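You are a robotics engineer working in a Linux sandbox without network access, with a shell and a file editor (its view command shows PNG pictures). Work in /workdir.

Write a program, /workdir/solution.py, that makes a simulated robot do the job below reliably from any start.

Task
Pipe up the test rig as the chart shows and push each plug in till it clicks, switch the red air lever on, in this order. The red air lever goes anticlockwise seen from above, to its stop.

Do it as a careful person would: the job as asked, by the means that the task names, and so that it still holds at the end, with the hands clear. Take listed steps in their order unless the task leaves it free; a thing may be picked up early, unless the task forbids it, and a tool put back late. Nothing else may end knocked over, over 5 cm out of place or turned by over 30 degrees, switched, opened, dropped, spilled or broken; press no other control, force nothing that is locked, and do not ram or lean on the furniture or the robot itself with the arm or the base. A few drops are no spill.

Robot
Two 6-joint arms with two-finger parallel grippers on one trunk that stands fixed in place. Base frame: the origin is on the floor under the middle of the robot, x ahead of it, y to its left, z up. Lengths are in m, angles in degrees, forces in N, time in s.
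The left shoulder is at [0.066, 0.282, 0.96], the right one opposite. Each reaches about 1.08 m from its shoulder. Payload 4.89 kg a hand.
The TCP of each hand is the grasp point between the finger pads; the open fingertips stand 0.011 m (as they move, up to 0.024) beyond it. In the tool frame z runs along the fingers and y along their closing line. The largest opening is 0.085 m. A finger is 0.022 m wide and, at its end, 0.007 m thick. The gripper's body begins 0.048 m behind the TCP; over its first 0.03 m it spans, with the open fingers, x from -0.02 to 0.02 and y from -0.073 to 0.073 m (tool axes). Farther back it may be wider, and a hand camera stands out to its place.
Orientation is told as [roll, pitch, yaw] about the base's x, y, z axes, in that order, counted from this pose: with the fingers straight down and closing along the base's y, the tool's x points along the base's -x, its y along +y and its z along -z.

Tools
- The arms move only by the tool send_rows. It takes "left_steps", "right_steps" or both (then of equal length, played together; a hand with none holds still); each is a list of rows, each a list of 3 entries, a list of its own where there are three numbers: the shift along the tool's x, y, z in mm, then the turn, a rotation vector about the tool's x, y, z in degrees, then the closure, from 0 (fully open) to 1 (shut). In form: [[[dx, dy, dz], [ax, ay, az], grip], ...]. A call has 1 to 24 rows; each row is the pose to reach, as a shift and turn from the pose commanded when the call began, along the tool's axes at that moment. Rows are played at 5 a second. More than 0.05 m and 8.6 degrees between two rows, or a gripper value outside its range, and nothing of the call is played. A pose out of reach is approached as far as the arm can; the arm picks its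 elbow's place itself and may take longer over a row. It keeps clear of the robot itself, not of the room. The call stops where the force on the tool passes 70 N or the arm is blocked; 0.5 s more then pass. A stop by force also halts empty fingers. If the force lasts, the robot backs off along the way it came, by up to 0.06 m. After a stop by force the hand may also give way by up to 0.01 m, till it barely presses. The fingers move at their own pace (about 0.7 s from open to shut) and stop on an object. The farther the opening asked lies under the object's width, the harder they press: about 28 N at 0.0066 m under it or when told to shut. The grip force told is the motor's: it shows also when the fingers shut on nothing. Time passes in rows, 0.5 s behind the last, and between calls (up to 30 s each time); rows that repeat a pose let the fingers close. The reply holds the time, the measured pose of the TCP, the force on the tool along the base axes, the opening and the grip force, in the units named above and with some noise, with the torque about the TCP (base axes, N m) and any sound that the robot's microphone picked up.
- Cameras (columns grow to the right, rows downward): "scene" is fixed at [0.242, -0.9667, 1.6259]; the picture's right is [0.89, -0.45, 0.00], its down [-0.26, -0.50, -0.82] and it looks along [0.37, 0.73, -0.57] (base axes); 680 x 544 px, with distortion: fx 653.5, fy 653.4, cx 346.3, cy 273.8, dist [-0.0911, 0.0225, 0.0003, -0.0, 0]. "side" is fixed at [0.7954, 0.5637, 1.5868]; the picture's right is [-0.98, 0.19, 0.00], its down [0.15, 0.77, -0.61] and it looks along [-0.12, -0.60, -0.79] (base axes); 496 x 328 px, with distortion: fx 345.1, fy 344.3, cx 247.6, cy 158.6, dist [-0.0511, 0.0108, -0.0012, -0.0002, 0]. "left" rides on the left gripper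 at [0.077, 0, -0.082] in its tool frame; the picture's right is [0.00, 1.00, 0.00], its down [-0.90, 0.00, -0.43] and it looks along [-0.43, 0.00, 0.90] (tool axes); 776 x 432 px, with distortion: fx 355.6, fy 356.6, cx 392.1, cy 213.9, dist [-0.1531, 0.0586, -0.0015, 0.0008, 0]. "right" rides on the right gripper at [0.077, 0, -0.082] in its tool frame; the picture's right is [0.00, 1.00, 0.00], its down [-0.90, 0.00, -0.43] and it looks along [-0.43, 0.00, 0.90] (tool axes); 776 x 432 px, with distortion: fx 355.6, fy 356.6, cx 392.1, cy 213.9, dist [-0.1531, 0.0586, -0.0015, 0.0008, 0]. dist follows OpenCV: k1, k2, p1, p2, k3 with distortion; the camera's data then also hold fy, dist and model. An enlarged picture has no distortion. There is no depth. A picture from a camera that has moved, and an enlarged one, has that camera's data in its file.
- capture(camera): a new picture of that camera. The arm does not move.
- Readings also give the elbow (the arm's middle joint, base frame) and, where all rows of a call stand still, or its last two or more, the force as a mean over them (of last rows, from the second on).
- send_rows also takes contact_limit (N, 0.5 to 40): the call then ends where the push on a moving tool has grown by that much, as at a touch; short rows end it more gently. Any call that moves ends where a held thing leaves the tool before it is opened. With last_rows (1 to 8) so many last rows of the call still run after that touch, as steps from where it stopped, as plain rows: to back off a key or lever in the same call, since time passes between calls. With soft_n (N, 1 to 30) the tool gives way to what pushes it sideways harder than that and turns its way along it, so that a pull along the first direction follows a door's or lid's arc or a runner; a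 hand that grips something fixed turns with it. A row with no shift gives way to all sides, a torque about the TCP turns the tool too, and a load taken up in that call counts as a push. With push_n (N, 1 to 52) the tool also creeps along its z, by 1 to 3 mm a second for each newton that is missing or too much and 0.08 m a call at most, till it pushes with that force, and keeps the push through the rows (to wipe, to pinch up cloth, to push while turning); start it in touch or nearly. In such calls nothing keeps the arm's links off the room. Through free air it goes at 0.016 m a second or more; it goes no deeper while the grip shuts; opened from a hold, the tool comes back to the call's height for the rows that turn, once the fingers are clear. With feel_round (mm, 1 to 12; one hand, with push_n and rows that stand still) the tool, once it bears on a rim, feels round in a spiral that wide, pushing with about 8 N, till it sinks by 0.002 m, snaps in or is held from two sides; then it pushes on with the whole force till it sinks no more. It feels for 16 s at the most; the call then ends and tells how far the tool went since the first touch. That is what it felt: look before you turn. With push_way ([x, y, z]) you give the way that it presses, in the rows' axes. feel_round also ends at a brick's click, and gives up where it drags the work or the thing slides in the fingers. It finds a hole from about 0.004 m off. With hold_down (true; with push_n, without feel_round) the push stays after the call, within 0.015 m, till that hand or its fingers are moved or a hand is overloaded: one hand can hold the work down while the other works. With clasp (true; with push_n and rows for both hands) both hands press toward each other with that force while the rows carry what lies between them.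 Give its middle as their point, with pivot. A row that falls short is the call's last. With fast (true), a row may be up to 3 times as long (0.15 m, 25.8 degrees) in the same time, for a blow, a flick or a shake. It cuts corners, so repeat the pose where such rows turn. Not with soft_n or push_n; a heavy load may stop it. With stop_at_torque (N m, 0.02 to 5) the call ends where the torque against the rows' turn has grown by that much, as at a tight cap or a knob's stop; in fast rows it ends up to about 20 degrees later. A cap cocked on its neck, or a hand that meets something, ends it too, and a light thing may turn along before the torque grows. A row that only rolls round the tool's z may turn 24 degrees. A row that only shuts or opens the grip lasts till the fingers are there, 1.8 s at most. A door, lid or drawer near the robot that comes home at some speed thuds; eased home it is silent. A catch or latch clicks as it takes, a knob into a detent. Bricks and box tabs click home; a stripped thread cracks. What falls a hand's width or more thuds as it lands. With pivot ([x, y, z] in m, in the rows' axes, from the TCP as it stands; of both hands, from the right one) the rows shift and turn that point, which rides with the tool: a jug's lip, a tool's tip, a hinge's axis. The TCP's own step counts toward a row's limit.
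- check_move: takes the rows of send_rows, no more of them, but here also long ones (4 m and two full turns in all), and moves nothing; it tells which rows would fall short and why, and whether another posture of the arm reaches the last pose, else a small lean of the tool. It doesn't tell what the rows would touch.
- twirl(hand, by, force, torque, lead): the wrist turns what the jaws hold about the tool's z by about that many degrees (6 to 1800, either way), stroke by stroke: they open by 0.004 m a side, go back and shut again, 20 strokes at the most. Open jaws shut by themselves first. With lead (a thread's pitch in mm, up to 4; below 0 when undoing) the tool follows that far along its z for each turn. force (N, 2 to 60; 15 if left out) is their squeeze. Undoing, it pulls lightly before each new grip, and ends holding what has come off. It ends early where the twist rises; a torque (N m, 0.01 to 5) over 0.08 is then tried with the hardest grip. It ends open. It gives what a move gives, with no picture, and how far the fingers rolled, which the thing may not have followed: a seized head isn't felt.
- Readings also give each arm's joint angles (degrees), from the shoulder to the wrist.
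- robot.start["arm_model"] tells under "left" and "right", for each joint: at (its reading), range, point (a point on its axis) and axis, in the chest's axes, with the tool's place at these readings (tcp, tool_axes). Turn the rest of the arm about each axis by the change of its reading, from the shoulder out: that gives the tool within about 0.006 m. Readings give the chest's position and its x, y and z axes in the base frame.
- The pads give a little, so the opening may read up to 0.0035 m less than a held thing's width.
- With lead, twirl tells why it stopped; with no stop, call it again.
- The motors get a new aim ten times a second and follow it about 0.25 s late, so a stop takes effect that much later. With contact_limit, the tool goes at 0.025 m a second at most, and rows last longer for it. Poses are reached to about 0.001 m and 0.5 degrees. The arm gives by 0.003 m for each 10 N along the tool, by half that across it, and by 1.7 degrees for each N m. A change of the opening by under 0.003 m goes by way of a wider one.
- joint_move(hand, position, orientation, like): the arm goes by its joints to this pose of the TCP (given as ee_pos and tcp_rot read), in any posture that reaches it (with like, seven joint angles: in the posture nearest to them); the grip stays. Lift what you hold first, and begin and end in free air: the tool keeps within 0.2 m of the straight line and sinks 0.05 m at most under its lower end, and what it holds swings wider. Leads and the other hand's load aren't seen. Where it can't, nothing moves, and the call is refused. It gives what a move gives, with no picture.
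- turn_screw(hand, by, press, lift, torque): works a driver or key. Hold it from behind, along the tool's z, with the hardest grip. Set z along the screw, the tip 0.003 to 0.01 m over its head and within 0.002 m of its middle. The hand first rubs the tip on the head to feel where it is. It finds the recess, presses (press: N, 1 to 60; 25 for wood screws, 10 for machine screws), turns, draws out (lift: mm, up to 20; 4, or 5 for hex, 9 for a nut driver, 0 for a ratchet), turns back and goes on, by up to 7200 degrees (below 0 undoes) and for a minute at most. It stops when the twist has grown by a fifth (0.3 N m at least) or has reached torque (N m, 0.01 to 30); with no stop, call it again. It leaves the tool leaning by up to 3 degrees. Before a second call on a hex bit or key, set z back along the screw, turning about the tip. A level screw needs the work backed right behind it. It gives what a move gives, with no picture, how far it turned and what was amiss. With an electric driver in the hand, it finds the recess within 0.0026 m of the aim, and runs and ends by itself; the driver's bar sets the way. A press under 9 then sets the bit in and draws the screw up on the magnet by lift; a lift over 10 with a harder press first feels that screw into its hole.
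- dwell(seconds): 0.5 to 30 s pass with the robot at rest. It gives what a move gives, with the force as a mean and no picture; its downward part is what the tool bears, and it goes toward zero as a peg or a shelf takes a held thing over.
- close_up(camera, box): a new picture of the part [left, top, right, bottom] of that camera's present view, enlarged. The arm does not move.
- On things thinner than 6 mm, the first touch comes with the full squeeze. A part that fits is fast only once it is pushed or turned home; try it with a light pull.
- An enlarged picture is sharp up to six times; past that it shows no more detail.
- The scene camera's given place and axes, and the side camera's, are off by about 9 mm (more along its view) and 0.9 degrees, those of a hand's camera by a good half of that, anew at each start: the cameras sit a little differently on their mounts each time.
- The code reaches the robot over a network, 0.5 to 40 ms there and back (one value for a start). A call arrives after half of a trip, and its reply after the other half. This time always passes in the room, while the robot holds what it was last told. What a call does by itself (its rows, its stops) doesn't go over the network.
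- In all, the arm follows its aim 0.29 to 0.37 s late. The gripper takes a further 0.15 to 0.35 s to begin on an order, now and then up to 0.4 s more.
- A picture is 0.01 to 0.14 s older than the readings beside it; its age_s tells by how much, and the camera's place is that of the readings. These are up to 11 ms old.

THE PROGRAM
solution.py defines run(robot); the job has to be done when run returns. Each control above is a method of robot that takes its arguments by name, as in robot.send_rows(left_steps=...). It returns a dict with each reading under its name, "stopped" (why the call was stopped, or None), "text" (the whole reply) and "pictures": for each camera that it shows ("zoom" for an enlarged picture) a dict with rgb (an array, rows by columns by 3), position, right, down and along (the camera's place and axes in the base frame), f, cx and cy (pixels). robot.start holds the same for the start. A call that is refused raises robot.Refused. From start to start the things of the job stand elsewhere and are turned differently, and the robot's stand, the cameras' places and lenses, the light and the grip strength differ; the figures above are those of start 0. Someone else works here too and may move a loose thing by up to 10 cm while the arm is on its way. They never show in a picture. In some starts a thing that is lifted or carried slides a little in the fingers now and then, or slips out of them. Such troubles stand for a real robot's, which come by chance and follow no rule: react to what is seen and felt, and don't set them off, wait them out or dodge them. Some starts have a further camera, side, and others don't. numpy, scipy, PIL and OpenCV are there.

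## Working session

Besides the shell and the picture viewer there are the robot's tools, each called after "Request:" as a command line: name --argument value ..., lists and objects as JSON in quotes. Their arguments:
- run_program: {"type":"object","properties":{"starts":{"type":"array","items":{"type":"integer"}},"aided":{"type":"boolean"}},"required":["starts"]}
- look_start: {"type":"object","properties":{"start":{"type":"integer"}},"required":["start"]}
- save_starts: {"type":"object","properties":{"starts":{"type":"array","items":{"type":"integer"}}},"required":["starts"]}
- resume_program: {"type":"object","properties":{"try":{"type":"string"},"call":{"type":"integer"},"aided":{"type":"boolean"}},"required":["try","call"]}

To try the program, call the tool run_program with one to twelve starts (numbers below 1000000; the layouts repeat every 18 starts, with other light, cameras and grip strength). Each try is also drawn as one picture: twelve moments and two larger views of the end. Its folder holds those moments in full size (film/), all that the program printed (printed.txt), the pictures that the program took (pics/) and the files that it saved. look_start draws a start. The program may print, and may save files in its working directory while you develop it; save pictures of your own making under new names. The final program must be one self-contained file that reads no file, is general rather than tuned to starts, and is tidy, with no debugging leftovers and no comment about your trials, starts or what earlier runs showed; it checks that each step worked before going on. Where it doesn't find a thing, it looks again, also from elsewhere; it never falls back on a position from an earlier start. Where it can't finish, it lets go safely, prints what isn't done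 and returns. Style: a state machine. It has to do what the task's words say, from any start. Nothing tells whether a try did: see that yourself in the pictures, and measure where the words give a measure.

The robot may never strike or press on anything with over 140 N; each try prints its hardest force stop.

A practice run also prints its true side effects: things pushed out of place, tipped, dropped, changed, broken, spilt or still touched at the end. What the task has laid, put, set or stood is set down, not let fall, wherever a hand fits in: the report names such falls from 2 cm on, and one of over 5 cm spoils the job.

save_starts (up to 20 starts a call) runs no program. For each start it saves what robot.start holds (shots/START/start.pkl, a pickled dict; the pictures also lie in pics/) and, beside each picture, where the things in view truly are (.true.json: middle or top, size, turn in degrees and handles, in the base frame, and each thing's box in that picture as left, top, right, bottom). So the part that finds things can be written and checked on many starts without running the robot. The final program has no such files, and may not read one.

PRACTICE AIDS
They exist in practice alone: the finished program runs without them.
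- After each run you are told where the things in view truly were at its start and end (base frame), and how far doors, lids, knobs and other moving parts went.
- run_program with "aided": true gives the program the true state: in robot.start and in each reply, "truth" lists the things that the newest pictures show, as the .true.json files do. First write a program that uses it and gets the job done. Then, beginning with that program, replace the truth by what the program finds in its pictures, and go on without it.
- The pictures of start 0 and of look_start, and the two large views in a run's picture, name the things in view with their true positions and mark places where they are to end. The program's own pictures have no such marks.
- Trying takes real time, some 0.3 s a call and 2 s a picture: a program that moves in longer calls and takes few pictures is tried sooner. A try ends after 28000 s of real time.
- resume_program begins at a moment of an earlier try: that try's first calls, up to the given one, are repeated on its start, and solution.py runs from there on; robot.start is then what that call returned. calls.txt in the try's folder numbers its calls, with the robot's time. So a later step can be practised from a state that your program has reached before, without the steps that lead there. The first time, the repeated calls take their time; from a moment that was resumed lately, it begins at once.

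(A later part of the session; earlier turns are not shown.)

Request:
run_program --starts '[100,101,102,103,104,105,106,107,108,109,110,111]'

```text
start 100: the program ran to its end; ended at 677 s after 391 calls; force stops 0; side effects: none; picture: runs/011_start100/film.png
truly, at the start (base frame, m): yellow hose middle [0.756, 0.318, 0.743]; yellow plug middle [0.877, 0.319, 0.746], turned -116.0 degrees; yellow plug middle [0.828, 0.221, 0.746], turned -116.0 degrees; red hose middle [0.697, 0.041, 0.744]; red plug middle [0.813, 0.072, 0.746], turned -102.0 degrees; red plug middle [0.79, -0.036, 0.746], turned -102.0 degrees; black hose middle [0.71, -0.048, 0.743]; black plug middle [0.818, 0.001, 0.746], turned -94.0 degrees; black plug middle [0.816, -0.109, 0.746], turned -93.0 degrees; blue hose middle [0.591, -0.13, 0.742]; blue plug middle [0.675, -0.044, 0.746], turned -71.0 degrees; blue plug middle [0.71, -0.148, 0.746], turned -71.0 degrees; green hose middle [0.681, -0.319, 0.743]; green plug middle [0.799, -0.294, 0.746], turned -105.0 degrees; green plug middle [0.77, -0.4, 0.746], turned -105.0 degrees; red air lever middle [0.88, 0.296, 0.798], turned to 0.0 degrees (shut 0.0, open 90.0)
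truly, at the end (base frame, m): yellow hose middle [0.763, 0.084, 0.762]; yellow plug middle [0.863, 0.176, 0.78], turned -90.0 degrees; yellow plug middle [0.863, -0.004, 0.78], turned -90.0 degrees; red hose middle [0.761, 0.062, 0.759]; red plug middle [0.863, 0.124, 0.78], turned -89.0 degrees; red plug middle [0.863, 0.032, 0.78], turned -90.0 degrees; black hose middle [0.758, -0.148, 0.759]; black plug middle [0.862, -0.112, 0.78], turned -89.0 degrees; black plug middle [0.863, -0.19, 0.78], turned -90.0 degrees; blue hose middle [0.765, -0.175, 0.761]; blue plug middle [0.863, -0.076, 0.779], turned -90.0 degrees; blue plug middle [0.863, -0.271, 0.78], turned -90.0 degrees; green hose middle [0.782, -0.179, 0.768]; green plug middle [0.863, -0.04, 0.78], turned -90.0 degrees; green plug middle [0.863, -0.319, 0.78], turned -91.0 degrees; red air lever middle [0.854, 0.27, 0.798], turned to 90.0 degrees (shut 0.0, open 90.0)
truly, parts that move: red air lever turns from 0 (shut) to 90 (open) degrees: 0 at the start, 0 to 90 on the way, 90 at the end
The chart joins these ports, counted from the right: {'red': [7, 8], 'yellow': [6, 9], 'green': [0, 5], 'blue': [1, 4], 'black': [2, 3]}
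A blue plug clicked into port 1.
A blue plug clicked into port 4.
A black plug clicked into port 2.
A black plug clicked into port 3.
A red plug clicked into port 8.
Shifting a red plug to a free place.
Could not draw a badly lying plug to a free place: it did not come all the way.
Could not take the plug: the plug does not sit well in the fingers.
Shifting a red plug to a free place.
A red plug clicked into port 7.
A yellow plug clicked into port 6.
A yellow plug clicked into port 9.
A green plug clicked into port 5.
A green plug clicked into port 0.
The air lever has turned by 91 degrees to its stop.
Done: the rig is piped up and the air is on.

start 101: the program ran to its end; ended at 575 s after 324 calls; force stops 0; side effects: none; picture: runs/011_start101/film.png
truly, at the start (base frame, m): yellow hose middle [0.726, 0.385, 0.743]; yellow plug middle [0.843, 0.413, 0.746], turned -104.0 degrees; yellow plug middle [0.816, 0.306, 0.746], turned -104.0 degrees; red hose middle [0.686, 0.254, 0.743]; red plug middle [0.807, 0.259, 0.746], turned -115.0 degrees; red plug middle [0.76, 0.159, 0.746], turned -115.0 degrees; black hose middle [0.642, 0.043, 0.744]; black plug middle [0.741, 0.114, 0.746], turned -80.0 degrees; black plug middle [0.755, 0.005, 0.747], turned -81.0 degrees; blue hose middle [0.682, -0.056, 0.743]; blue plug middle [0.802, -0.062, 0.746], turned -120.0 degrees; blue plug middle [0.747, -0.157, 0.746], turned -119.0 degrees; green hose middle [0.721, -0.369, 0.743]; green plug middle [0.796, -0.274, 0.746], turned -66.0 degrees; green plug middle [0.842, -0.375, 0.746], turned -66.0 degrees; red air lever middle [0.88, 0.346, 0.798], turned to 0.0 degrees (shut 0.0, open 90.0)
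truly, at the end (base frame, m): yellow hose middle [0.762, 0.135, 0.763]; yellow plug middle [0.863, 0.226, 0.779], turned -90.0 degrees; yellow plug middle [0.863, 0.046, 0.78], turned -90.0 degrees; red hose middle [0.758, 0.131, 0.76]; red plug middle [0.863, 0.174, 0.78], turned -90.0 degrees; red plug middle [0.863, 0.082, 0.78], turned -90.0 degrees; black hose middle [0.758, -0.101, 0.76]; black plug middle [0.863, -0.062, 0.78], turned -90.0 degrees; black plug middle [0.863, -0.14, 0.78], turned -90.0 degrees; blue hose middle [0.766, -0.124, 0.759]; blue plug middle [0.863, -0.026, 0.78], turned -90.0 degrees; blue plug middle [0.863, -0.221, 0.78], turned -90.0 degrees; green hose middle [0.783, -0.129, 0.77]; green plug middle [0.863, 0.01, 0.78], turned -90.0 degrees; green plug middle [0.863, -0.269, 0.78], turned -90.0 degrees; red air lever middle [0.854, 0.32, 0.798], turned to 90.0 degrees (shut 0.0, open 90.0)
truly, parts that move: red air lever turns from 0 (shut) to 90 (open) degrees: 0 at the start, 0 to 90 on the way, 90 at the end
The chart joins these ports, counted from the right: {'red': [7, 8], 'yellow': [6, 9], 'green': [0, 5], 'blue': [1, 4], 'black': [2, 3]}
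A blue plug clicked into port 1.
A blue plug clicked into port 4.
A black plug clicked into port 2.
A black plug clicked into port 3.
A red plug clicked into port 7.
A red plug clicked into port 8.
A yellow plug clicked into port 6.
A yellow plug clicked into port 9.
A green plug clicked into port 5.
A green plug clicked into port 0.
The air lever has turned by 90 degrees to its stop.
Done: the rig is piped up and the air is on.

start 102: the program ran to its end; ended at 591 s after 343 calls; force stops 0; side effects: none; picture: runs/011_start102/film.png
truly, at the start (base frame, m): yellow hose middle [0.759, 0.334, 0.743]; yellow plug middle [0.879, 0.322, 0.746], turned -123.0 degrees; yellow plug middle [0.82, 0.23, 0.746], turned -123.0 degrees; red hose middle [0.687, 0.063, 0.743]; red plug middle [0.793, 0.069, 0.746], turned -102.0 degrees; red plug middle [0.77, -0.038, 0.746], turned -102.0 degrees; black hose middle [0.571, 0.017, 0.741]; black plug middle [0.671, 0.084, 0.747], turned -83.0 degrees; black plug middle [0.684, -0.025, 0.746], turned -83.0 degrees; blue hose middle [0.69, -0.181, 0.743]; blue plug middle [0.796, -0.124, 0.746], turned -89.0 degrees; blue plug middle [0.798, -0.234, 0.746], turned -89.0 degrees; green hose middle [0.579, -0.229, 0.741]; green plug middle [0.7, -0.22, 0.747], turned -111.0 degrees; green plug middle [0.655, -0.322, 0.746], turned -114.0 degrees; red air lever middle [0.88, 0.296, 0.798], turned to 0.0 degrees (shut 0.0, open 90.0)
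truly, at the end (base frame, m): yellow hose middle [0.762, 0.085, 0.764]; yellow plug middle [0.863, 0.176, 0.78], turned -90.0 degrees; yellow plug middle [0.863, -0.004, 0.78], turned -90.0 degrees; red hose middle [0.762, 0.105, 0.761]; red plug middle [0.863, 0.124, 0.78], turned -90.0 degrees; red plug middle [0.863, 0.032, 0.78], turned -90.0 degrees; black hose middle [0.757, -0.151, 0.76]; black plug middle [0.863, -0.112, 0.779], turned -90.0 degrees; black plug middle [0.863, -0.19, 0.78], turned -90.0 degrees; blue hose middle [0.766, -0.174, 0.759]; blue plug middle [0.863, -0.076, 0.78], turned -90.0 degrees; blue plug middle [0.863, -0.271, 0.78], turned -90.0 degrees; green hose middle [0.782, -0.178, 0.769]; green plug middle [0.863, -0.04, 0.78], turned -90.0 degrees; green plug middle [0.863, -0.319, 0.779], turned -91.0 degrees; red air lever middle [0.854, 0.27, 0.798], turned to 90.0 degrees (shut 0.0, open 90.0)
truly, parts that move: red air lever turns from 0 (shut) to 90 (open) degrees: 0 at the start, 0 to 90 on the way, 90 at the end
The chart joins these ports, counted from the right: {'red': [7, 8], 'yellow': [6, 9], 'green': [0, 5], 'blue': [1, 4], 'black': [2, 3]}
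A blue plug clicked into port 4.
A blue plug clicked into port 1.
A black plug clicked into port 2.
A black plug clicked into port 3.
A red plug clicked into port 8.
A red plug clicked into port 7.
Shifting a green plug to a free place.
A green plug clicked into port 5.
A green plug clicked into port 0.
A yellow plug clicked into port 6.
A yellow plug clicked into port 9.
The air lever has turned by 91 degrees to its stop.
Done: the rig is piped up and the air is on.

start 103: the program ran to its end; ended at 550 s after 323 calls; force stops 0; side effects: none; picture: runs/011_start103/film.png
truly, at the start (base frame, m): yellow hose middle [0.614, 0.116, 0.743]; yellow plug middle [0.688, 0.211, 0.746], turned -65.0 degrees; yellow plug middle [0.735, 0.111, 0.746], turned -65.0 degrees; red hose middle [0.717, 0.193, 0.743]; red plug middle [0.833, 0.226, 0.746], turned -101.0 degrees; red plug middle [0.811, 0.118, 0.746], turned -101.0 degrees; black hose middle [0.694, -0.019, 0.743]; black plug middle [0.81, 0.015, 0.746], turned -101.0 degrees; black plug middle [0.789, -0.093, 0.746], turned -101.0 degrees; blue hose middle [0.631, -0.157, 0.743]; blue plug middle [0.692, -0.054, 0.746], turned -58.0 degrees; blue plug middle [0.751, -0.147, 0.746], turned -58.0 degrees; green hose middle [0.66, -0.411, 0.743]; green plug middle [0.739, -0.321, 0.746], turned -68.0 degrees; green plug middle [0.78, -0.423, 0.746], turned -68.0 degrees; red air lever middle [0.88, 0.296, 0.798], turned to 0.0 degrees (shut 0.0, open 90.0)
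truly, at the end (base frame, m): yellow hose middle [0.763, 0.086, 0.761]; yellow plug middle [0.863, 0.176, 0.78], turned -90.0 degrees; yellow plug middle [0.863, -0.004, 0.78], turned -90.0 degrees; red hose middle [0.758, 0.075, 0.761]; red plug middle [0.863, 0.124, 0.781], turned -90.0 degrees; red plug middle [0.863, 0.032, 0.78], turned -90.0 degrees; black hose middle [0.767, -0.179, 0.761]; black plug middle [0.863, -0.112, 0.78], turned -90.0 degrees; black plug middle [0.863, -0.19, 0.78], turned -90.0 degrees; blue hose middle [0.766, -0.173, 0.759]; blue plug middle [0.863, -0.076, 0.78], turned -90.0 degrees; blue plug middle [0.863, -0.271, 0.78], turned -90.0 degrees; green hose middle [0.783, -0.179, 0.769]; green plug middle [0.863, -0.04, 0.78], turned -90.0 degrees; green plug middle [0.863, -0.319, 0.78], turned -90.0 degrees; red air lever middle [0.854, 0.27, 0.798], turned to 90.0 degrees (shut 0.0, open 90.0)
truly, parts that move: red air lever turns from 0 (shut) to 90 (open) degrees: 0 at the start, 0 to 90 on the way, 90 at the end
The chart joins these ports, counted from the right: {'red': [7, 8], 'yellow': [6, 9], 'green': [0, 5], 'blue': [1, 4], 'black': [2, 3]}
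A black plug clicked into port 2.
A black plug clicked into port 3.
A blue plug clicked into port 1.
A blue plug clicked into port 4.
A yellow plug clicked into port 6.
A yellow plug clicked into port 9.
A red plug clicked into port 7.
A red plug clicked into port 8.
A green plug clicked into port 5.
A green plug clicked into port 0.
The air lever has turned by 92 degrees to its stop.
Done: the rig is piped up and the air is on.

start 104: the program ran to its end; ended at 561 s after 326 calls; force stops 0; side effects: none; picture: runs/011_start104/film.png
truly, at the start (base frame, m): yellow hose middle [0.717, 0.282, 0.743]; yellow plug middle [0.835, 0.308, 0.746], turned -105.0 degrees; yellow plug middle [0.807, 0.201, 0.746], turned -104.0 degrees; red hose middle [0.675, 0.164, 0.743]; red plug middle [0.768, 0.241, 0.747], turned -77.0 degrees; red plug middle [0.791, 0.133, 0.746], turned -78.0 degrees; black hose middle [0.703, 0.012, 0.743]; black plug middle [0.807, 0.073, 0.746], turned -87.0 degrees; black plug middle [0.813, -0.037, 0.746], turned -87.0 degrees; blue hose middle [0.615, -0.173, 0.743]; blue plug middle [0.728, -0.132, 0.746], turned -97.0 degrees; blue plug middle [0.714, -0.241, 0.746], turned -97.0 degrees; green hose middle [0.691, -0.386, 0.743]; green plug middle [0.803, -0.342, 0.746], turned -95.0 degrees; green plug middle [0.792, -0.451, 0.746], turned -95.0 degrees; red air lever middle [0.88, 0.296, 0.798], turned to 0.0 degrees (shut 0.0, open 90.0)
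truly, at the end (base frame, m): yellow hose middle [0.762, 0.087, 0.76]; yellow plug middle [0.863, 0.176, 0.78], turned -90.0 degrees; yellow plug middle [0.863, -0.004, 0.78], turned -90.0 degrees; red hose middle [0.763, 0.091, 0.76]; red plug middle [0.863, 0.124, 0.78], turned -90.0 degrees; red plug middle [0.863, 0.032, 0.78], turned -90.0 degrees; black hose middle [0.758, -0.151, 0.76]; black plug middle [0.863, -0.112, 0.78], turned -91.0 degrees; black plug middle [0.863, -0.19, 0.78], turned -90.0 degrees; blue hose middle [0.766, -0.173, 0.759]; blue plug middle [0.863, -0.076, 0.78], turned -90.0 degrees; blue plug middle [0.863, -0.271, 0.78], turned -90.0 degrees; green hose middle [0.782, -0.178, 0.769]; green plug middle [0.863, -0.04, 0.78], turned -90.0 degrees; green plug middle [0.863, -0.319, 0.779], turned -90.0 degrees; red air lever middle [0.854, 0.27, 0.798], turned to 90.0 degrees (shut 0.0, open 90.0)
truly, parts that move: red air lever turns from 0 (shut) to 90 (open) degrees: 0 at the start, 0 to 90 on the way, 90 at the end
The chart joins these ports, counted from the right: {'red': [7, 8], 'yellow': [6, 9], 'green': [0, 5], 'blue': [1, 4], 'black': [2, 3]}
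A blue plug clicked into port 4.
A blue plug clicked into port 1.
A black plug clicked into port 2.
A black plug clicked into port 3.
A red plug clicked into port 7.
A red plug clicked into port 8.
A yellow plug clicked into port 6.
A yellow plug clicked into port 9.
A green plug clicked into port 5.
A green plug clicked into port 0.
The air lever has turned by 91 degrees to its stop.
Done: the rig is piped up and the air is on.

start 105: the program ran to its end; ended at 579 s after 343 calls; force stops 0; side effects: none; picture: runs/011_start105/film.png
truly, at the start (base frame, m): yellow hose middle [0.709, 0.358, 0.743]; yellow plug middle [0.829, 0.369, 0.746], turned -115.0 degrees; yellow plug middle [0.786, 0.267, 0.746], turned -107.0 degrees; red hose middle [0.641, 0.272, 0.744]; red plug middle [0.749, 0.337, 0.746], turned -86.0 degrees; red plug middle [0.745, 0.203, 0.746], turned -95.0 degrees; black hose middle [0.659, 0.141, 0.743]; black plug middle [0.779, 0.148, 0.746], turned -114.0 degrees; black plug middle [0.735, 0.048, 0.746], turned -114.0 degrees; blue hose middle [0.645, -0.123, 0.743]; blue plug middle [0.729, -0.037, 0.746], turned -72.0 degrees; blue plug middle [0.764, -0.142, 0.746], turned -72.0 degrees; green hose middle [0.676, -0.252, 0.743]; green plug middle [0.794, -0.23, 0.746], turned -107.0 degrees; green plug middle [0.762, -0.335, 0.746], turned -107.0 degrees; red air lever middle [0.88, 0.346, 0.798], turned to 0.0 degrees (shut 0.0, open 90.0)
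truly, at the end (base frame, m): yellow hose middle [0.762, 0.135, 0.763]; yellow plug middle [0.863, 0.226, 0.78], turned -90.0 degrees; yellow plug middle [0.863, 0.046, 0.78], turned -90.0 degrees; red hose middle [0.758, 0.131, 0.759]; red plug middle [0.863, 0.174, 0.78], turned -90.0 degrees; red plug middle [0.863, 0.082, 0.78], turned -90.0 degrees; black hose middle [0.758, -0.103, 0.76]; black plug middle [0.863, -0.062, 0.779], turned -90.0 degrees; black plug middle [0.863, -0.14, 0.78], turned -90.0 degrees; blue hose middle [0.766, -0.124, 0.759]; blue plug middle [0.863, -0.026, 0.78], turned -90.0 degrees; blue plug middle [0.863, -0.221, 0.779], turned -90.0 degrees; green hose middle [0.783, -0.129, 0.769]; green plug middle [0.863, 0.01, 0.78], turned -90.0 degrees; green plug middle [0.863, -0.269, 0.78], turned -90.0 degrees; red air lever middle [0.854, 0.32, 0.798], turned to 90.0 degrees (shut 0.0, open 90.0)
truly, parts that move: red air lever turns from 0 (shut) to 90 (open) degrees: 0 at the start, 0 to 90 on the way, 90 at the end
The chart joins these ports, counted from the right: {'red': [7, 8], 'yellow': [6, 9], 'green': [0, 5], 'blue': [1, 4], 'black': [2, 3]}
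A blue plug clicked into port 1.
A blue plug clicked into port 4.
A black plug clicked into port 2.
A black plug clicked into port 3.
A red plug clicked into port 7.
A red plug clicked into port 8.
A yellow plug clicked into port 6.
A yellow plug clicked into port 9.
Shifting a green plug to a free place.
A green plug clicked into port 5.
A green plug clicked into port 0.
The air lever has turned by 91 degrees to its stop.
Done: the rig is piped up and the air is on.

start 106: the program ran to its end; ended at 539 s after 323 calls; force stops 0; side effects: none; picture: runs/011_start106/film.png
truly, at the start (base frame, m): yellow hose middle [0.72, 0.185, 0.743]; yellow plug middle [0.819, 0.252, 0.746], turned -83.0 degrees; yellow plug middle [0.832, 0.143, 0.746], turned -83.0 degrees; red hose middle [0.722, -0.029, 0.743]; red plug middle [0.832, 0.021, 0.746], turned -93.0 degrees; red plug middle [0.826, -0.089, 0.746], turned -93.0 degrees; black hose middle [0.622, -0.065, 0.744]; black plug middle [0.735, -0.026, 0.747], turned -99.0 degrees; black plug middle [0.721, -0.136, 0.746], turned -98.0 degrees; blue hose middle [0.672, -0.252, 0.743]; blue plug middle [0.781, -0.202, 0.746], turned -93.0 degrees; blue plug middle [0.776, -0.312, 0.746], turned -93.0 degrees; green hose middle [0.683, -0.408, 0.743]; green plug middle [0.803, -0.397, 0.746], turned -112.0 degrees; green plug middle [0.762, -0.499, 0.746], turned -112.0 degrees; red air lever middle [0.88, 0.246, 0.798], turned to 0.0 degrees (shut 0.0, open 90.0)
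truly, at the end (base frame, m): yellow hose middle [0.762, 0.035, 0.764]; yellow plug middle [0.863, 0.126, 0.78], turned -90.0 degrees; yellow plug middle [0.863, -0.054, 0.78], turned -90.0 degrees; red hose middle [0.758, 0.03, 0.76]; red plug middle [0.863, 0.074, 0.78], turned -90.0 degrees; red plug middle [0.863, -0.018, 0.78], turned -90.0 degrees; black hose middle [0.757, -0.204, 0.76]; black plug middle [0.863, -0.162, 0.779], turned -90.0 degrees; black plug middle [0.863, -0.24, 0.78], turned -90.0 degrees; blue hose middle [0.766, -0.223, 0.759]; blue plug middle [0.863, -0.126, 0.78], turned -90.0 degrees; blue plug middle [0.863, -0.321, 0.78], turned -90.0 degrees; green hose middle [0.783, -0.229, 0.769]; green plug middle [0.863, -0.09, 0.78], turned -90.0 degrees; green plug middle [0.863, -0.369, 0.78], turned -90.0 degrees; red air lever middle [0.854, 0.22, 0.798], turned to 90.0 degrees (shut 0.0, open 90.0)
truly, parts that move: red air lever turns from 0 (shut) to 90 (open) degrees: 0 at the start, 0 to 90 on the way, 90 at the end
The chart joins these ports, counted from the right: {'red': [7, 8], 'yellow': [6, 9], 'green': [0, 5], 'blue': [1, 4], 'black': [2, 3]}
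A blue plug clicked into port 4.
A blue plug clicked into port 1.
A black plug clicked into port 2.
A black plug clicked into port 3.
A red plug clicked into port 8.
A red plug clicked into port 7.
A yellow plug clicked into port 6.
A yellow plug clicked into port 9.
A green plug clicked into port 5.
A green plug clicked into port 0.
The air lever has turned by 91 degrees to its stop.
Done: the rig is piped up and the air is on.

start 107: the program ran to its end; ended at 654 s after 392 calls; force stops 0; side effects: none; picture: runs/011_start107/film.png
truly, at the start (base frame, m): yellow hose middle [0.611, 0.144, 0.744]; yellow plug middle [0.731, 0.153, 0.747], turned -112.0 degrees; yellow plug middle [0.689, 0.053, 0.746], turned -113.0 degrees; red hose middle [0.679, 0.129, 0.743]; red plug middle [0.798, 0.15, 0.746], turned -107.0 degrees; red plug middle [0.765, 0.045, 0.746], turned -107.0 degrees; black hose middle [0.606, -0.095, 0.743]; black plug middle [0.715, -0.043, 0.746], turned -92.0 degrees; black plug middle [0.711, -0.153, 0.747], turned -92.0 degrees; blue hose middle [0.707, -0.125, 0.743]; blue plug middle [0.826, -0.107, 0.746], turned -109.0 degrees; blue plug middle [0.79, -0.211, 0.746], turned -109.0 degrees; green hose middle [0.598, -0.445, 0.743]; green plug middle [0.665, -0.345, 0.746], turned -61.0 degrees; green plug middle [0.718, -0.442, 0.746], turned -61.0 degrees; red air lever middle [0.88, 0.246, 0.798], turned to 0.0 degrees (shut 0.0, open 90.0)
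truly, at the end (base frame, m): yellow hose middle [0.783, 0.065, 0.776]; yellow plug middle [0.863, -0.054, 0.78], turned -90.0 degrees; yellow plug middle [0.863, 0.126, 0.78], turned -90.0 degrees; red hose middle [0.758, 0.027, 0.759]; red plug middle [0.863, 0.074, 0.78], turned -90.0 degrees; red plug middle [0.863, -0.018, 0.78], turned -90.0 degrees; black hose middle [0.758, -0.203, 0.76]; black plug middle [0.863, -0.162, 0.78], turned -90.0 degrees; black plug middle [0.863, -0.24, 0.78], turned -90.0 degrees; blue hose middle [0.766, -0.223, 0.759]; blue plug middle [0.863, -0.126, 0.78], turned -90.0 degrees; blue plug middle [0.863, -0.321, 0.78], turned -90.0 degrees; green hose middle [0.783, -0.229, 0.769]; green plug middle [0.863, -0.09, 0.78], turned -90.0 degrees; green plug middle [0.863, -0.369, 0.78], turned -90.0 degrees; red air lever middle [0.854, 0.22, 0.798], turned to 90.0 degrees (shut 0.0, open 90.0)
truly, parts that move: red air lever turns from 0 (shut) to 90 (open) degrees: 0 at the start, 0 to 90 on the way, 90 at the end
The chart joins these ports, counted from the right: {'red': [7, 8], 'yellow': [6, 9], 'green': [0, 5], 'blue': [1, 4], 'black': [2, 3]}
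A blue plug clicked into port 1.
A blue plug clicked into port 4.
Shifting a black plug to a free place.
A black plug clicked into port 2.
A black plug clicked into port 3.
A red plug clicked into port 7.
A red plug clicked into port 8.
Shifting a yellow plug to a free place.
A yellow plug clicked into port 6.
Shifting a yellow plug to a free place.
A yellow plug clicked into port 9.
A green plug clicked into port 5.
A green plug clicked into port 0.
The air lever has turned by 91 degrees to its stop.
Done: the rig is piped up and the air is on.

start 108: the program ran to its end; ended at 543 s after 323 calls; force stops 0; side effects: none; picture: runs/011_start108/film.png
truly, at the start (base frame, m): yellow hose middle [0.693, 0.21, 0.743]; yellow plug middle [0.812, 0.196, 0.746], turned -124.0 degrees; yellow plug middle [0.751, 0.104, 0.746], turned -124.0 degrees; red hose middle [0.643, 0.089, 0.743]; red plug middle [0.74, 0.161, 0.747], turned -80.0 degrees; red plug middle [0.757, 0.052, 0.746], turned -81.0 degrees; black hose middle [0.713, 0.042, 0.747]; black plug middle [0.822, 0.108, 0.746], turned -95.0 degrees; black plug middle [0.813, -0.001, 0.746], turned -95.0 degrees; blue hose middle [0.685, -0.118, 0.743]; blue plug middle [0.779, -0.042, 0.746], turned -78.0 degrees; blue plug middle [0.802, -0.15, 0.746], turned -78.0 degrees; green hose middle [0.674, -0.389, 0.743]; green plug middle [0.772, -0.32, 0.746], turned -82.0 degrees; green plug middle [0.787, -0.429, 0.746], turned -82.0 degrees; red air lever middle [0.88, 0.296, 0.798], turned to 0.0 degrees (shut 0.0, open 90.0)
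truly, at the end (base frame, m): yellow hose middle [0.763, 0.085, 0.761]; yellow plug middle [0.863, 0.176, 0.78], turned -90.0 degrees; yellow plug middle [0.863, -0.004, 0.78], turned -90.0 degrees; red hose middle [0.758, 0.077, 0.76]; red plug middle [0.863, 0.124, 0.78], turned -90.0 degrees; red plug middle [0.863, 0.032, 0.78], turned -90.0 degrees; black hose middle [0.76, -0.168, 0.763]; black plug middle [0.863, -0.112, 0.779], turned -91.0 degrees; black plug middle [0.863, -0.19, 0.78], turned -90.0 degrees; blue hose middle [0.766, -0.174, 0.76]; blue plug middle [0.863, -0.076, 0.78], turned -90.0 degrees; blue plug middle [0.863, -0.271, 0.78], turned -90.0 degrees; green hose middle [0.782, -0.178, 0.772]; green plug middle [0.863, -0.04, 0.78], turned -90.0 degrees; green plug middle [0.863, -0.319, 0.78], turned -90.0 degrees; red air lever middle [0.854, 0.27, 0.798], turned to 90.0 degrees (shut 0.0, open 90.0)
truly, parts that move: red air lever turns from 0 (shut) to 90 (open) degrees: 0 at the start, 0 to 90 on the way, 90 at the end
The chart joins these ports, counted from the right: {'red': [7, 8], 'yellow': [6, 9], 'green': [0, 5], 'blue': [1, 4], 'black': [2, 3]}
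A blue plug clicked into port 1.
A blue plug clicked into port 4.
A black plug clicked into port 2.
A black plug clicked into port 3.
A red plug clicked into port 7.
A red plug clicked into port 8.
A yellow plug clicked into port 6.
A yellow plug clicked into port 9.
A green plug clicked into port 5.
A green plug clicked into port 0.
The air lever has turned by 91 degrees to its stop.
Done: the rig is piped up and the air is on.

start 109: the program ran to its end; ended at 710 s after 427 calls; force stops 0; side effects: none; picture: runs/011_start109/film.png
truly, at the start (base frame, m): yellow hose middle [0.63, 0.136, 0.743]; yellow plug middle [0.725, 0.21, 0.746], turned -79.0 degrees; yellow plug middle [0.746, 0.102, 0.746], turned -79.0 degrees; red hose middle [0.697, 0.001, 0.743]; red plug middle [0.802, 0.06, 0.746], turned -88.0 degrees; red plug middle [0.806, -0.05, 0.746], turned -88.0 degrees; black hose middle [0.646, -0.106, 0.743]; black plug middle [0.723, -0.031, 0.746], turned -65.0 degrees; black plug middle [0.77, -0.131, 0.746], turned -65.0 degrees; blue hose middle [0.564, -0.188, 0.739]; blue plug middle [0.683, -0.176, 0.746], turned -111.0 degrees; blue plug middle [0.643, -0.278, 0.746], turned -111.0 degrees; green hose middle [0.685, -0.39, 0.743]; green plug middle [0.805, -0.378, 0.746], turned -111.0 degrees; green plug middle [0.764, -0.481, 0.746], turned -111.0 degrees; red air lever middle [0.88, 0.196, 0.798], turned to 0.0 degrees (shut 0.0, open 90.0)
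truly, at the end (base frame, m): yellow hose middle [0.762, -0.014, 0.761]; yellow plug middle [0.863, 0.076, 0.78], turned -89.0 degrees; yellow plug middle [0.863, -0.104, 0.78], turned -90.0 degrees; red hose middle [0.763, -0.009, 0.76]; red plug middle [0.863, 0.024, 0.78], turned -90.0 degrees; red plug middle [0.863, -0.068, 0.78], turned -89.0 degrees; black hose middle [0.763, -0.23, 0.76]; black plug middle [0.863, -0.212, 0.78], turned -90.0 degrees; black plug middle [0.863, -0.29, 0.779], turned -90.0 degrees; blue hose middle [0.767, -0.28, 0.759]; blue plug middle [0.863, -0.176, 0.78], turned -90.0 degrees; blue plug middle [0.863, -0.371, 0.78], turned -90.0 degrees; green hose middle [0.783, -0.278, 0.77]; green plug middle [0.863, -0.14, 0.78], turned -90.0 degrees; green plug middle [0.863, -0.419, 0.78], turned -90.0 degrees; red air lever middle [0.854, 0.17, 0.798], turned to 90.0 degrees (shut 0.0, open 90.0)
truly, parts that move: red air lever turns from 0 (shut) to 90 (open) degrees: 0 at the start, 0 to 90 on the way, 90 at the end
The chart joins these ports, counted from the right: {'red': [7, 8], 'yellow': [6, 9], 'green': [0, 5], 'blue': [1, 4], 'black': [2, 3]}
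A blue plug clicked into port 1.
Shifting a blue plug to a free place.
A blue plug clicked into port 4.
A black plug clicked into port 2.
Shifting a black plug to a free place.
A black plug clicked into port 3.
A red plug clicked into port 7.
A red plug clicked into port 8.
A yellow plug clicked into port 6.
A yellow plug clicked into port 9.
Shifting a green plug to a free place.
Shifting a green plug to a free place.
Shifting a green plug to a free place.
A green plug clicked into port 5.
A green plug clicked into port 0.
The air lever has turned by 91 degrees to its stop.
Done: the rig is piped up and the air is on.

start 110: the program ran to its end; ended at 857 s after 514 calls; force stops 0; side effects: none; picture: runs/011_start110/film.png
truly, at the start (base frame, m): yellow hose middle [0.767, 0.224, 0.743]; yellow plug middle [0.864, 0.296, 0.746], turned -81.0 degrees; yellow plug middle [0.881, 0.187, 0.746], turned -81.0 degrees; red hose middle [0.671, 0.028, 0.743]; red plug middle [0.766, 0.101, 0.746], turned -80.0 degrees; red plug middle [0.786, -0.007, 0.746], turned -80.0 degrees; black hose middle [0.619, -0.102, 0.744]; black plug middle [0.715, -0.029, 0.747], turned -77.0 degrees; black plug middle [0.734, -0.139, 0.746], turned -81.0 degrees; blue hose middle [0.624, -0.097, 0.745]; blue plug middle [0.745, -0.078, 0.746], turned -109.0 degrees; blue plug middle [0.707, -0.183, 0.746], turned -106.0 degrees; green hose middle [0.677, -0.31, 0.743]; green plug middle [0.796, -0.296, 0.746], turned -111.0 degrees; green plug middle [0.758, -0.399, 0.746], turned -111.0 degrees; red air lever middle [0.88, 0.246, 0.798], turned to 0.0 degrees (shut 0.0, open 90.0)
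truly, at the end (base frame, m): yellow hose middle [0.762, 0.035, 0.763]; yellow plug middle [0.863, 0.126, 0.78], turned -90.0 degrees; yellow plug middle [0.863, -0.054, 0.78], turned -90.0 degrees; red hose middle [0.758, 0.03, 0.76]; red plug middle [0.863, 0.074, 0.78], turned -90.0 degrees; red plug middle [0.863, -0.018, 0.78], turned -90.0 degrees; black hose middle [0.757, -0.195, 0.759]; black plug middle [0.863, -0.162, 0.78], turned -91.0 degrees; black plug middle [0.861, -0.24, 0.78], turned -90.0 degrees; blue hose middle [0.764, -0.226, 0.764]; blue plug middle [0.861, -0.127, 0.78], turned -89.0 degrees; blue plug middle [0.862, -0.321, 0.78], turned -90.0 degrees; green hose middle [0.784, -0.23, 0.767]; green plug middle [0.863, -0.09, 0.779], turned -89.0 degrees; green plug middle [0.863, -0.369, 0.78], turned -91.0 degrees; red air lever middle [0.854, 0.22, 0.798], turned to 90.0 degrees (shut 0.0, open 90.0)
truly, parts that move: red air lever turns from 0 (shut) to 90 (open) degrees: 0 at the start, 0 to 90 on the way, 90 at the end
The chart joins these ports, counted from the right: {'red': [7, 8], 'yellow': [6, 9], 'green': [0, 5], 'blue': [1, 4], 'black': [2, 3]}
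A blue plug clicked into port 1.
A blue plug clicked into port 4.
Shifting a black plug to a free place.
A black plug clicked into port 2.
Shifting a black plug to a free place.
Could not draw a badly lying plug to a free place: it did not come all the way.
Shifting a black plug to a free place.
Could not draw a badly lying plug to a free place: it did not come all the way.
Shifting a black plug to a free place.
Could not draw a badly lying plug to a free place: it did not come all the way.
Shifting a black plug to a free place.
Could not draw a badly lying plug to a free place: it did not come all the way.
A red plug clicked into port 7.
A red plug clicked into port 8.
Shifting a yellow plug to a free place.
A yellow plug clicked into port 6.
A yellow plug clicked into port 9.
Shifting a green plug to a free place.
Could not draw a badly lying plug to a free place: it did not come all the way.
A green plug clicked into port 5.
A green plug clicked into port 0.
Could not take the plug: the plug does not sit well in the fingers.
Shifting a black plug to a free place.
A black plug clicked into port 3.
The air lever has turned by 90 degrees to its stop.
Done: the rig is piped up and the air is on.

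start 111: the program ran to its end; ended at 559 s after 324 calls; force stops 0; side effects: none; picture: runs/011_start111/film.png
truly, at the start (base frame, m): yellow hose middle [0.724, 0.279, 0.743]; yellow plug middle [0.824, 0.348, 0.746], turned -83.0 degrees; yellow plug middle [0.838, 0.238, 0.746], turned -83.0 degrees; red hose middle [0.713, 0.026, 0.743]; red plug middle [0.827, 0.062, 0.746], turned -100.0 degrees; red plug middle [0.81, -0.046, 0.746], turned -99.0 degrees; black hose middle [0.645, 0.059, 0.744]; black plug middle [0.745, 0.126, 0.746], turned -83.0 degrees; black plug middle [0.758, 0.018, 0.746], turned -83.0 degrees; blue hose middle [0.557, -0.109, 0.739]; blue plug middle [0.673, -0.08, 0.746], turned -103.0 degrees; blue plug middle [0.649, -0.187, 0.746], turned -103.0 degrees; green hose middle [0.668, -0.414, 0.743]; green plug middle [0.752, -0.327, 0.746], turned -71.0 degrees; green plug middle [0.787, -0.431, 0.746], turned -71.0 degrees; red air lever middle [0.88, 0.296, 0.798], turned to 0.0 degrees (shut 0.0, open 90.0)
truly, at the end (base frame, m): yellow hose middle [0.762, 0.085, 0.763]; yellow plug middle [0.863, 0.176, 0.78], turned -90.0 degrees; yellow plug middle [0.863, -0.004, 0.779], turned -90.0 degrees; red hose middle [0.758, 0.082, 0.759]; red plug middle [0.863, 0.124, 0.78], turned -90.0 degrees; red plug middle [0.863, 0.032, 0.78], turned -90.0 degrees; black hose middle [0.758, -0.151, 0.76]; black plug middle [0.863, -0.112, 0.78], turned -90.0 degrees; black plug middle [0.863, -0.19, 0.78], turned -90.0 degrees; blue hose middle [0.764, -0.175, 0.764]; blue plug middle [0.863, -0.076, 0.78], turned -90.0 degrees; blue plug middle [0.863, -0.271, 0.78], turned -90.0 degrees; green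 hose middle [0.782, -0.178, 0.771]; green plug middle [0.863, -0.04, 0.78], turned -90.0 degrees; green plug middle [0.863, -0.319, 0.78], turned -90.0 degrees; red air lever middle [0.854, 0.27, 0.798], turned to 90.0 degrees (shut 0.0, open 90.0)
truly, parts that move: red air lever turns from 0 (shut) to 90 (open) degrees: 0 at the start, 0 to 90 on the way, 90 at the end
The chart joins these ports, counted from the right: {'red': [7, 8], 'yellow': [6, 9], 'green': [0, 5], 'blue': [1, 4], 'black': [2, 3]}
A black plug clicked into port 2.
A black plug clicked into port 3.
A red plug clicked into port 8.
A red plug clicked into port 7.
A blue plug clicked into port 1.
A blue plug clicked into port 4.
A yellow plug clicked into port 6.
A yellow plug clicked into port 9.
A green plug clicked into port 5.
A green plug clicked into port 0.
The air lever has turned by 90 degrees to its stop.
Done: the rig is piped up and the air is on.
```

View /workdir/runs/011_start110/film.png

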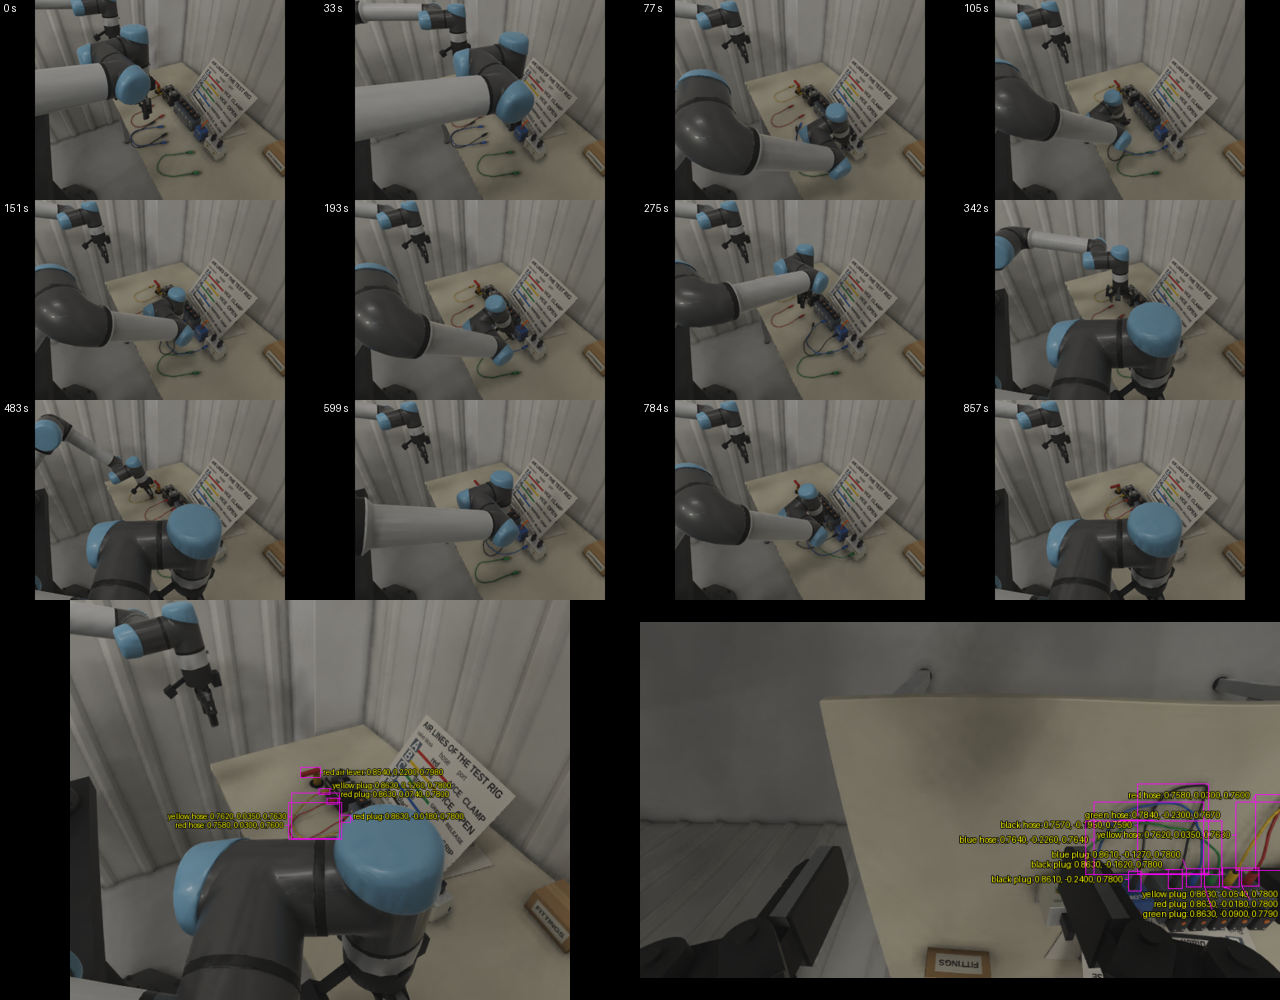

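```bash
cd /workdir; cmp solution.py dev/final_a.txt && echo same; ls runs/011_start110 runs/011_start110/film; ls runs/011_start110/pics | wc -l; df -h . | tail -1; sed -n 1,4p runs/011_start110/calls.txt | cut -c1-200
```

```text
same
runs/011_start110:
calls.txt
film
film.png
pics
printed.txt
solution.py

runs/011_start110/film:
00_0s.png
01_33s.png
02_77s.png
03_105s.png
04_151s.png
05_193s.png
06_275s.png
07_342s.png
08_483s.png
09_599s.png
10_784s.png
11_857s.png
338
/dev/vda        252G  7.0G   75G   9% /
1 2.1 s send_rows
2 2.2 s capture
3 2.2 s capture
4 4.1 s send_rows
```

```bash
cd /workdir && cmp solution.py dev/final_a.txt && echo same && wc -l solution.py && grep -nE "truth|open\(|pickle|imwrite|\.save\(" solution.py | head
```

```text
same
1478 solution.py
```

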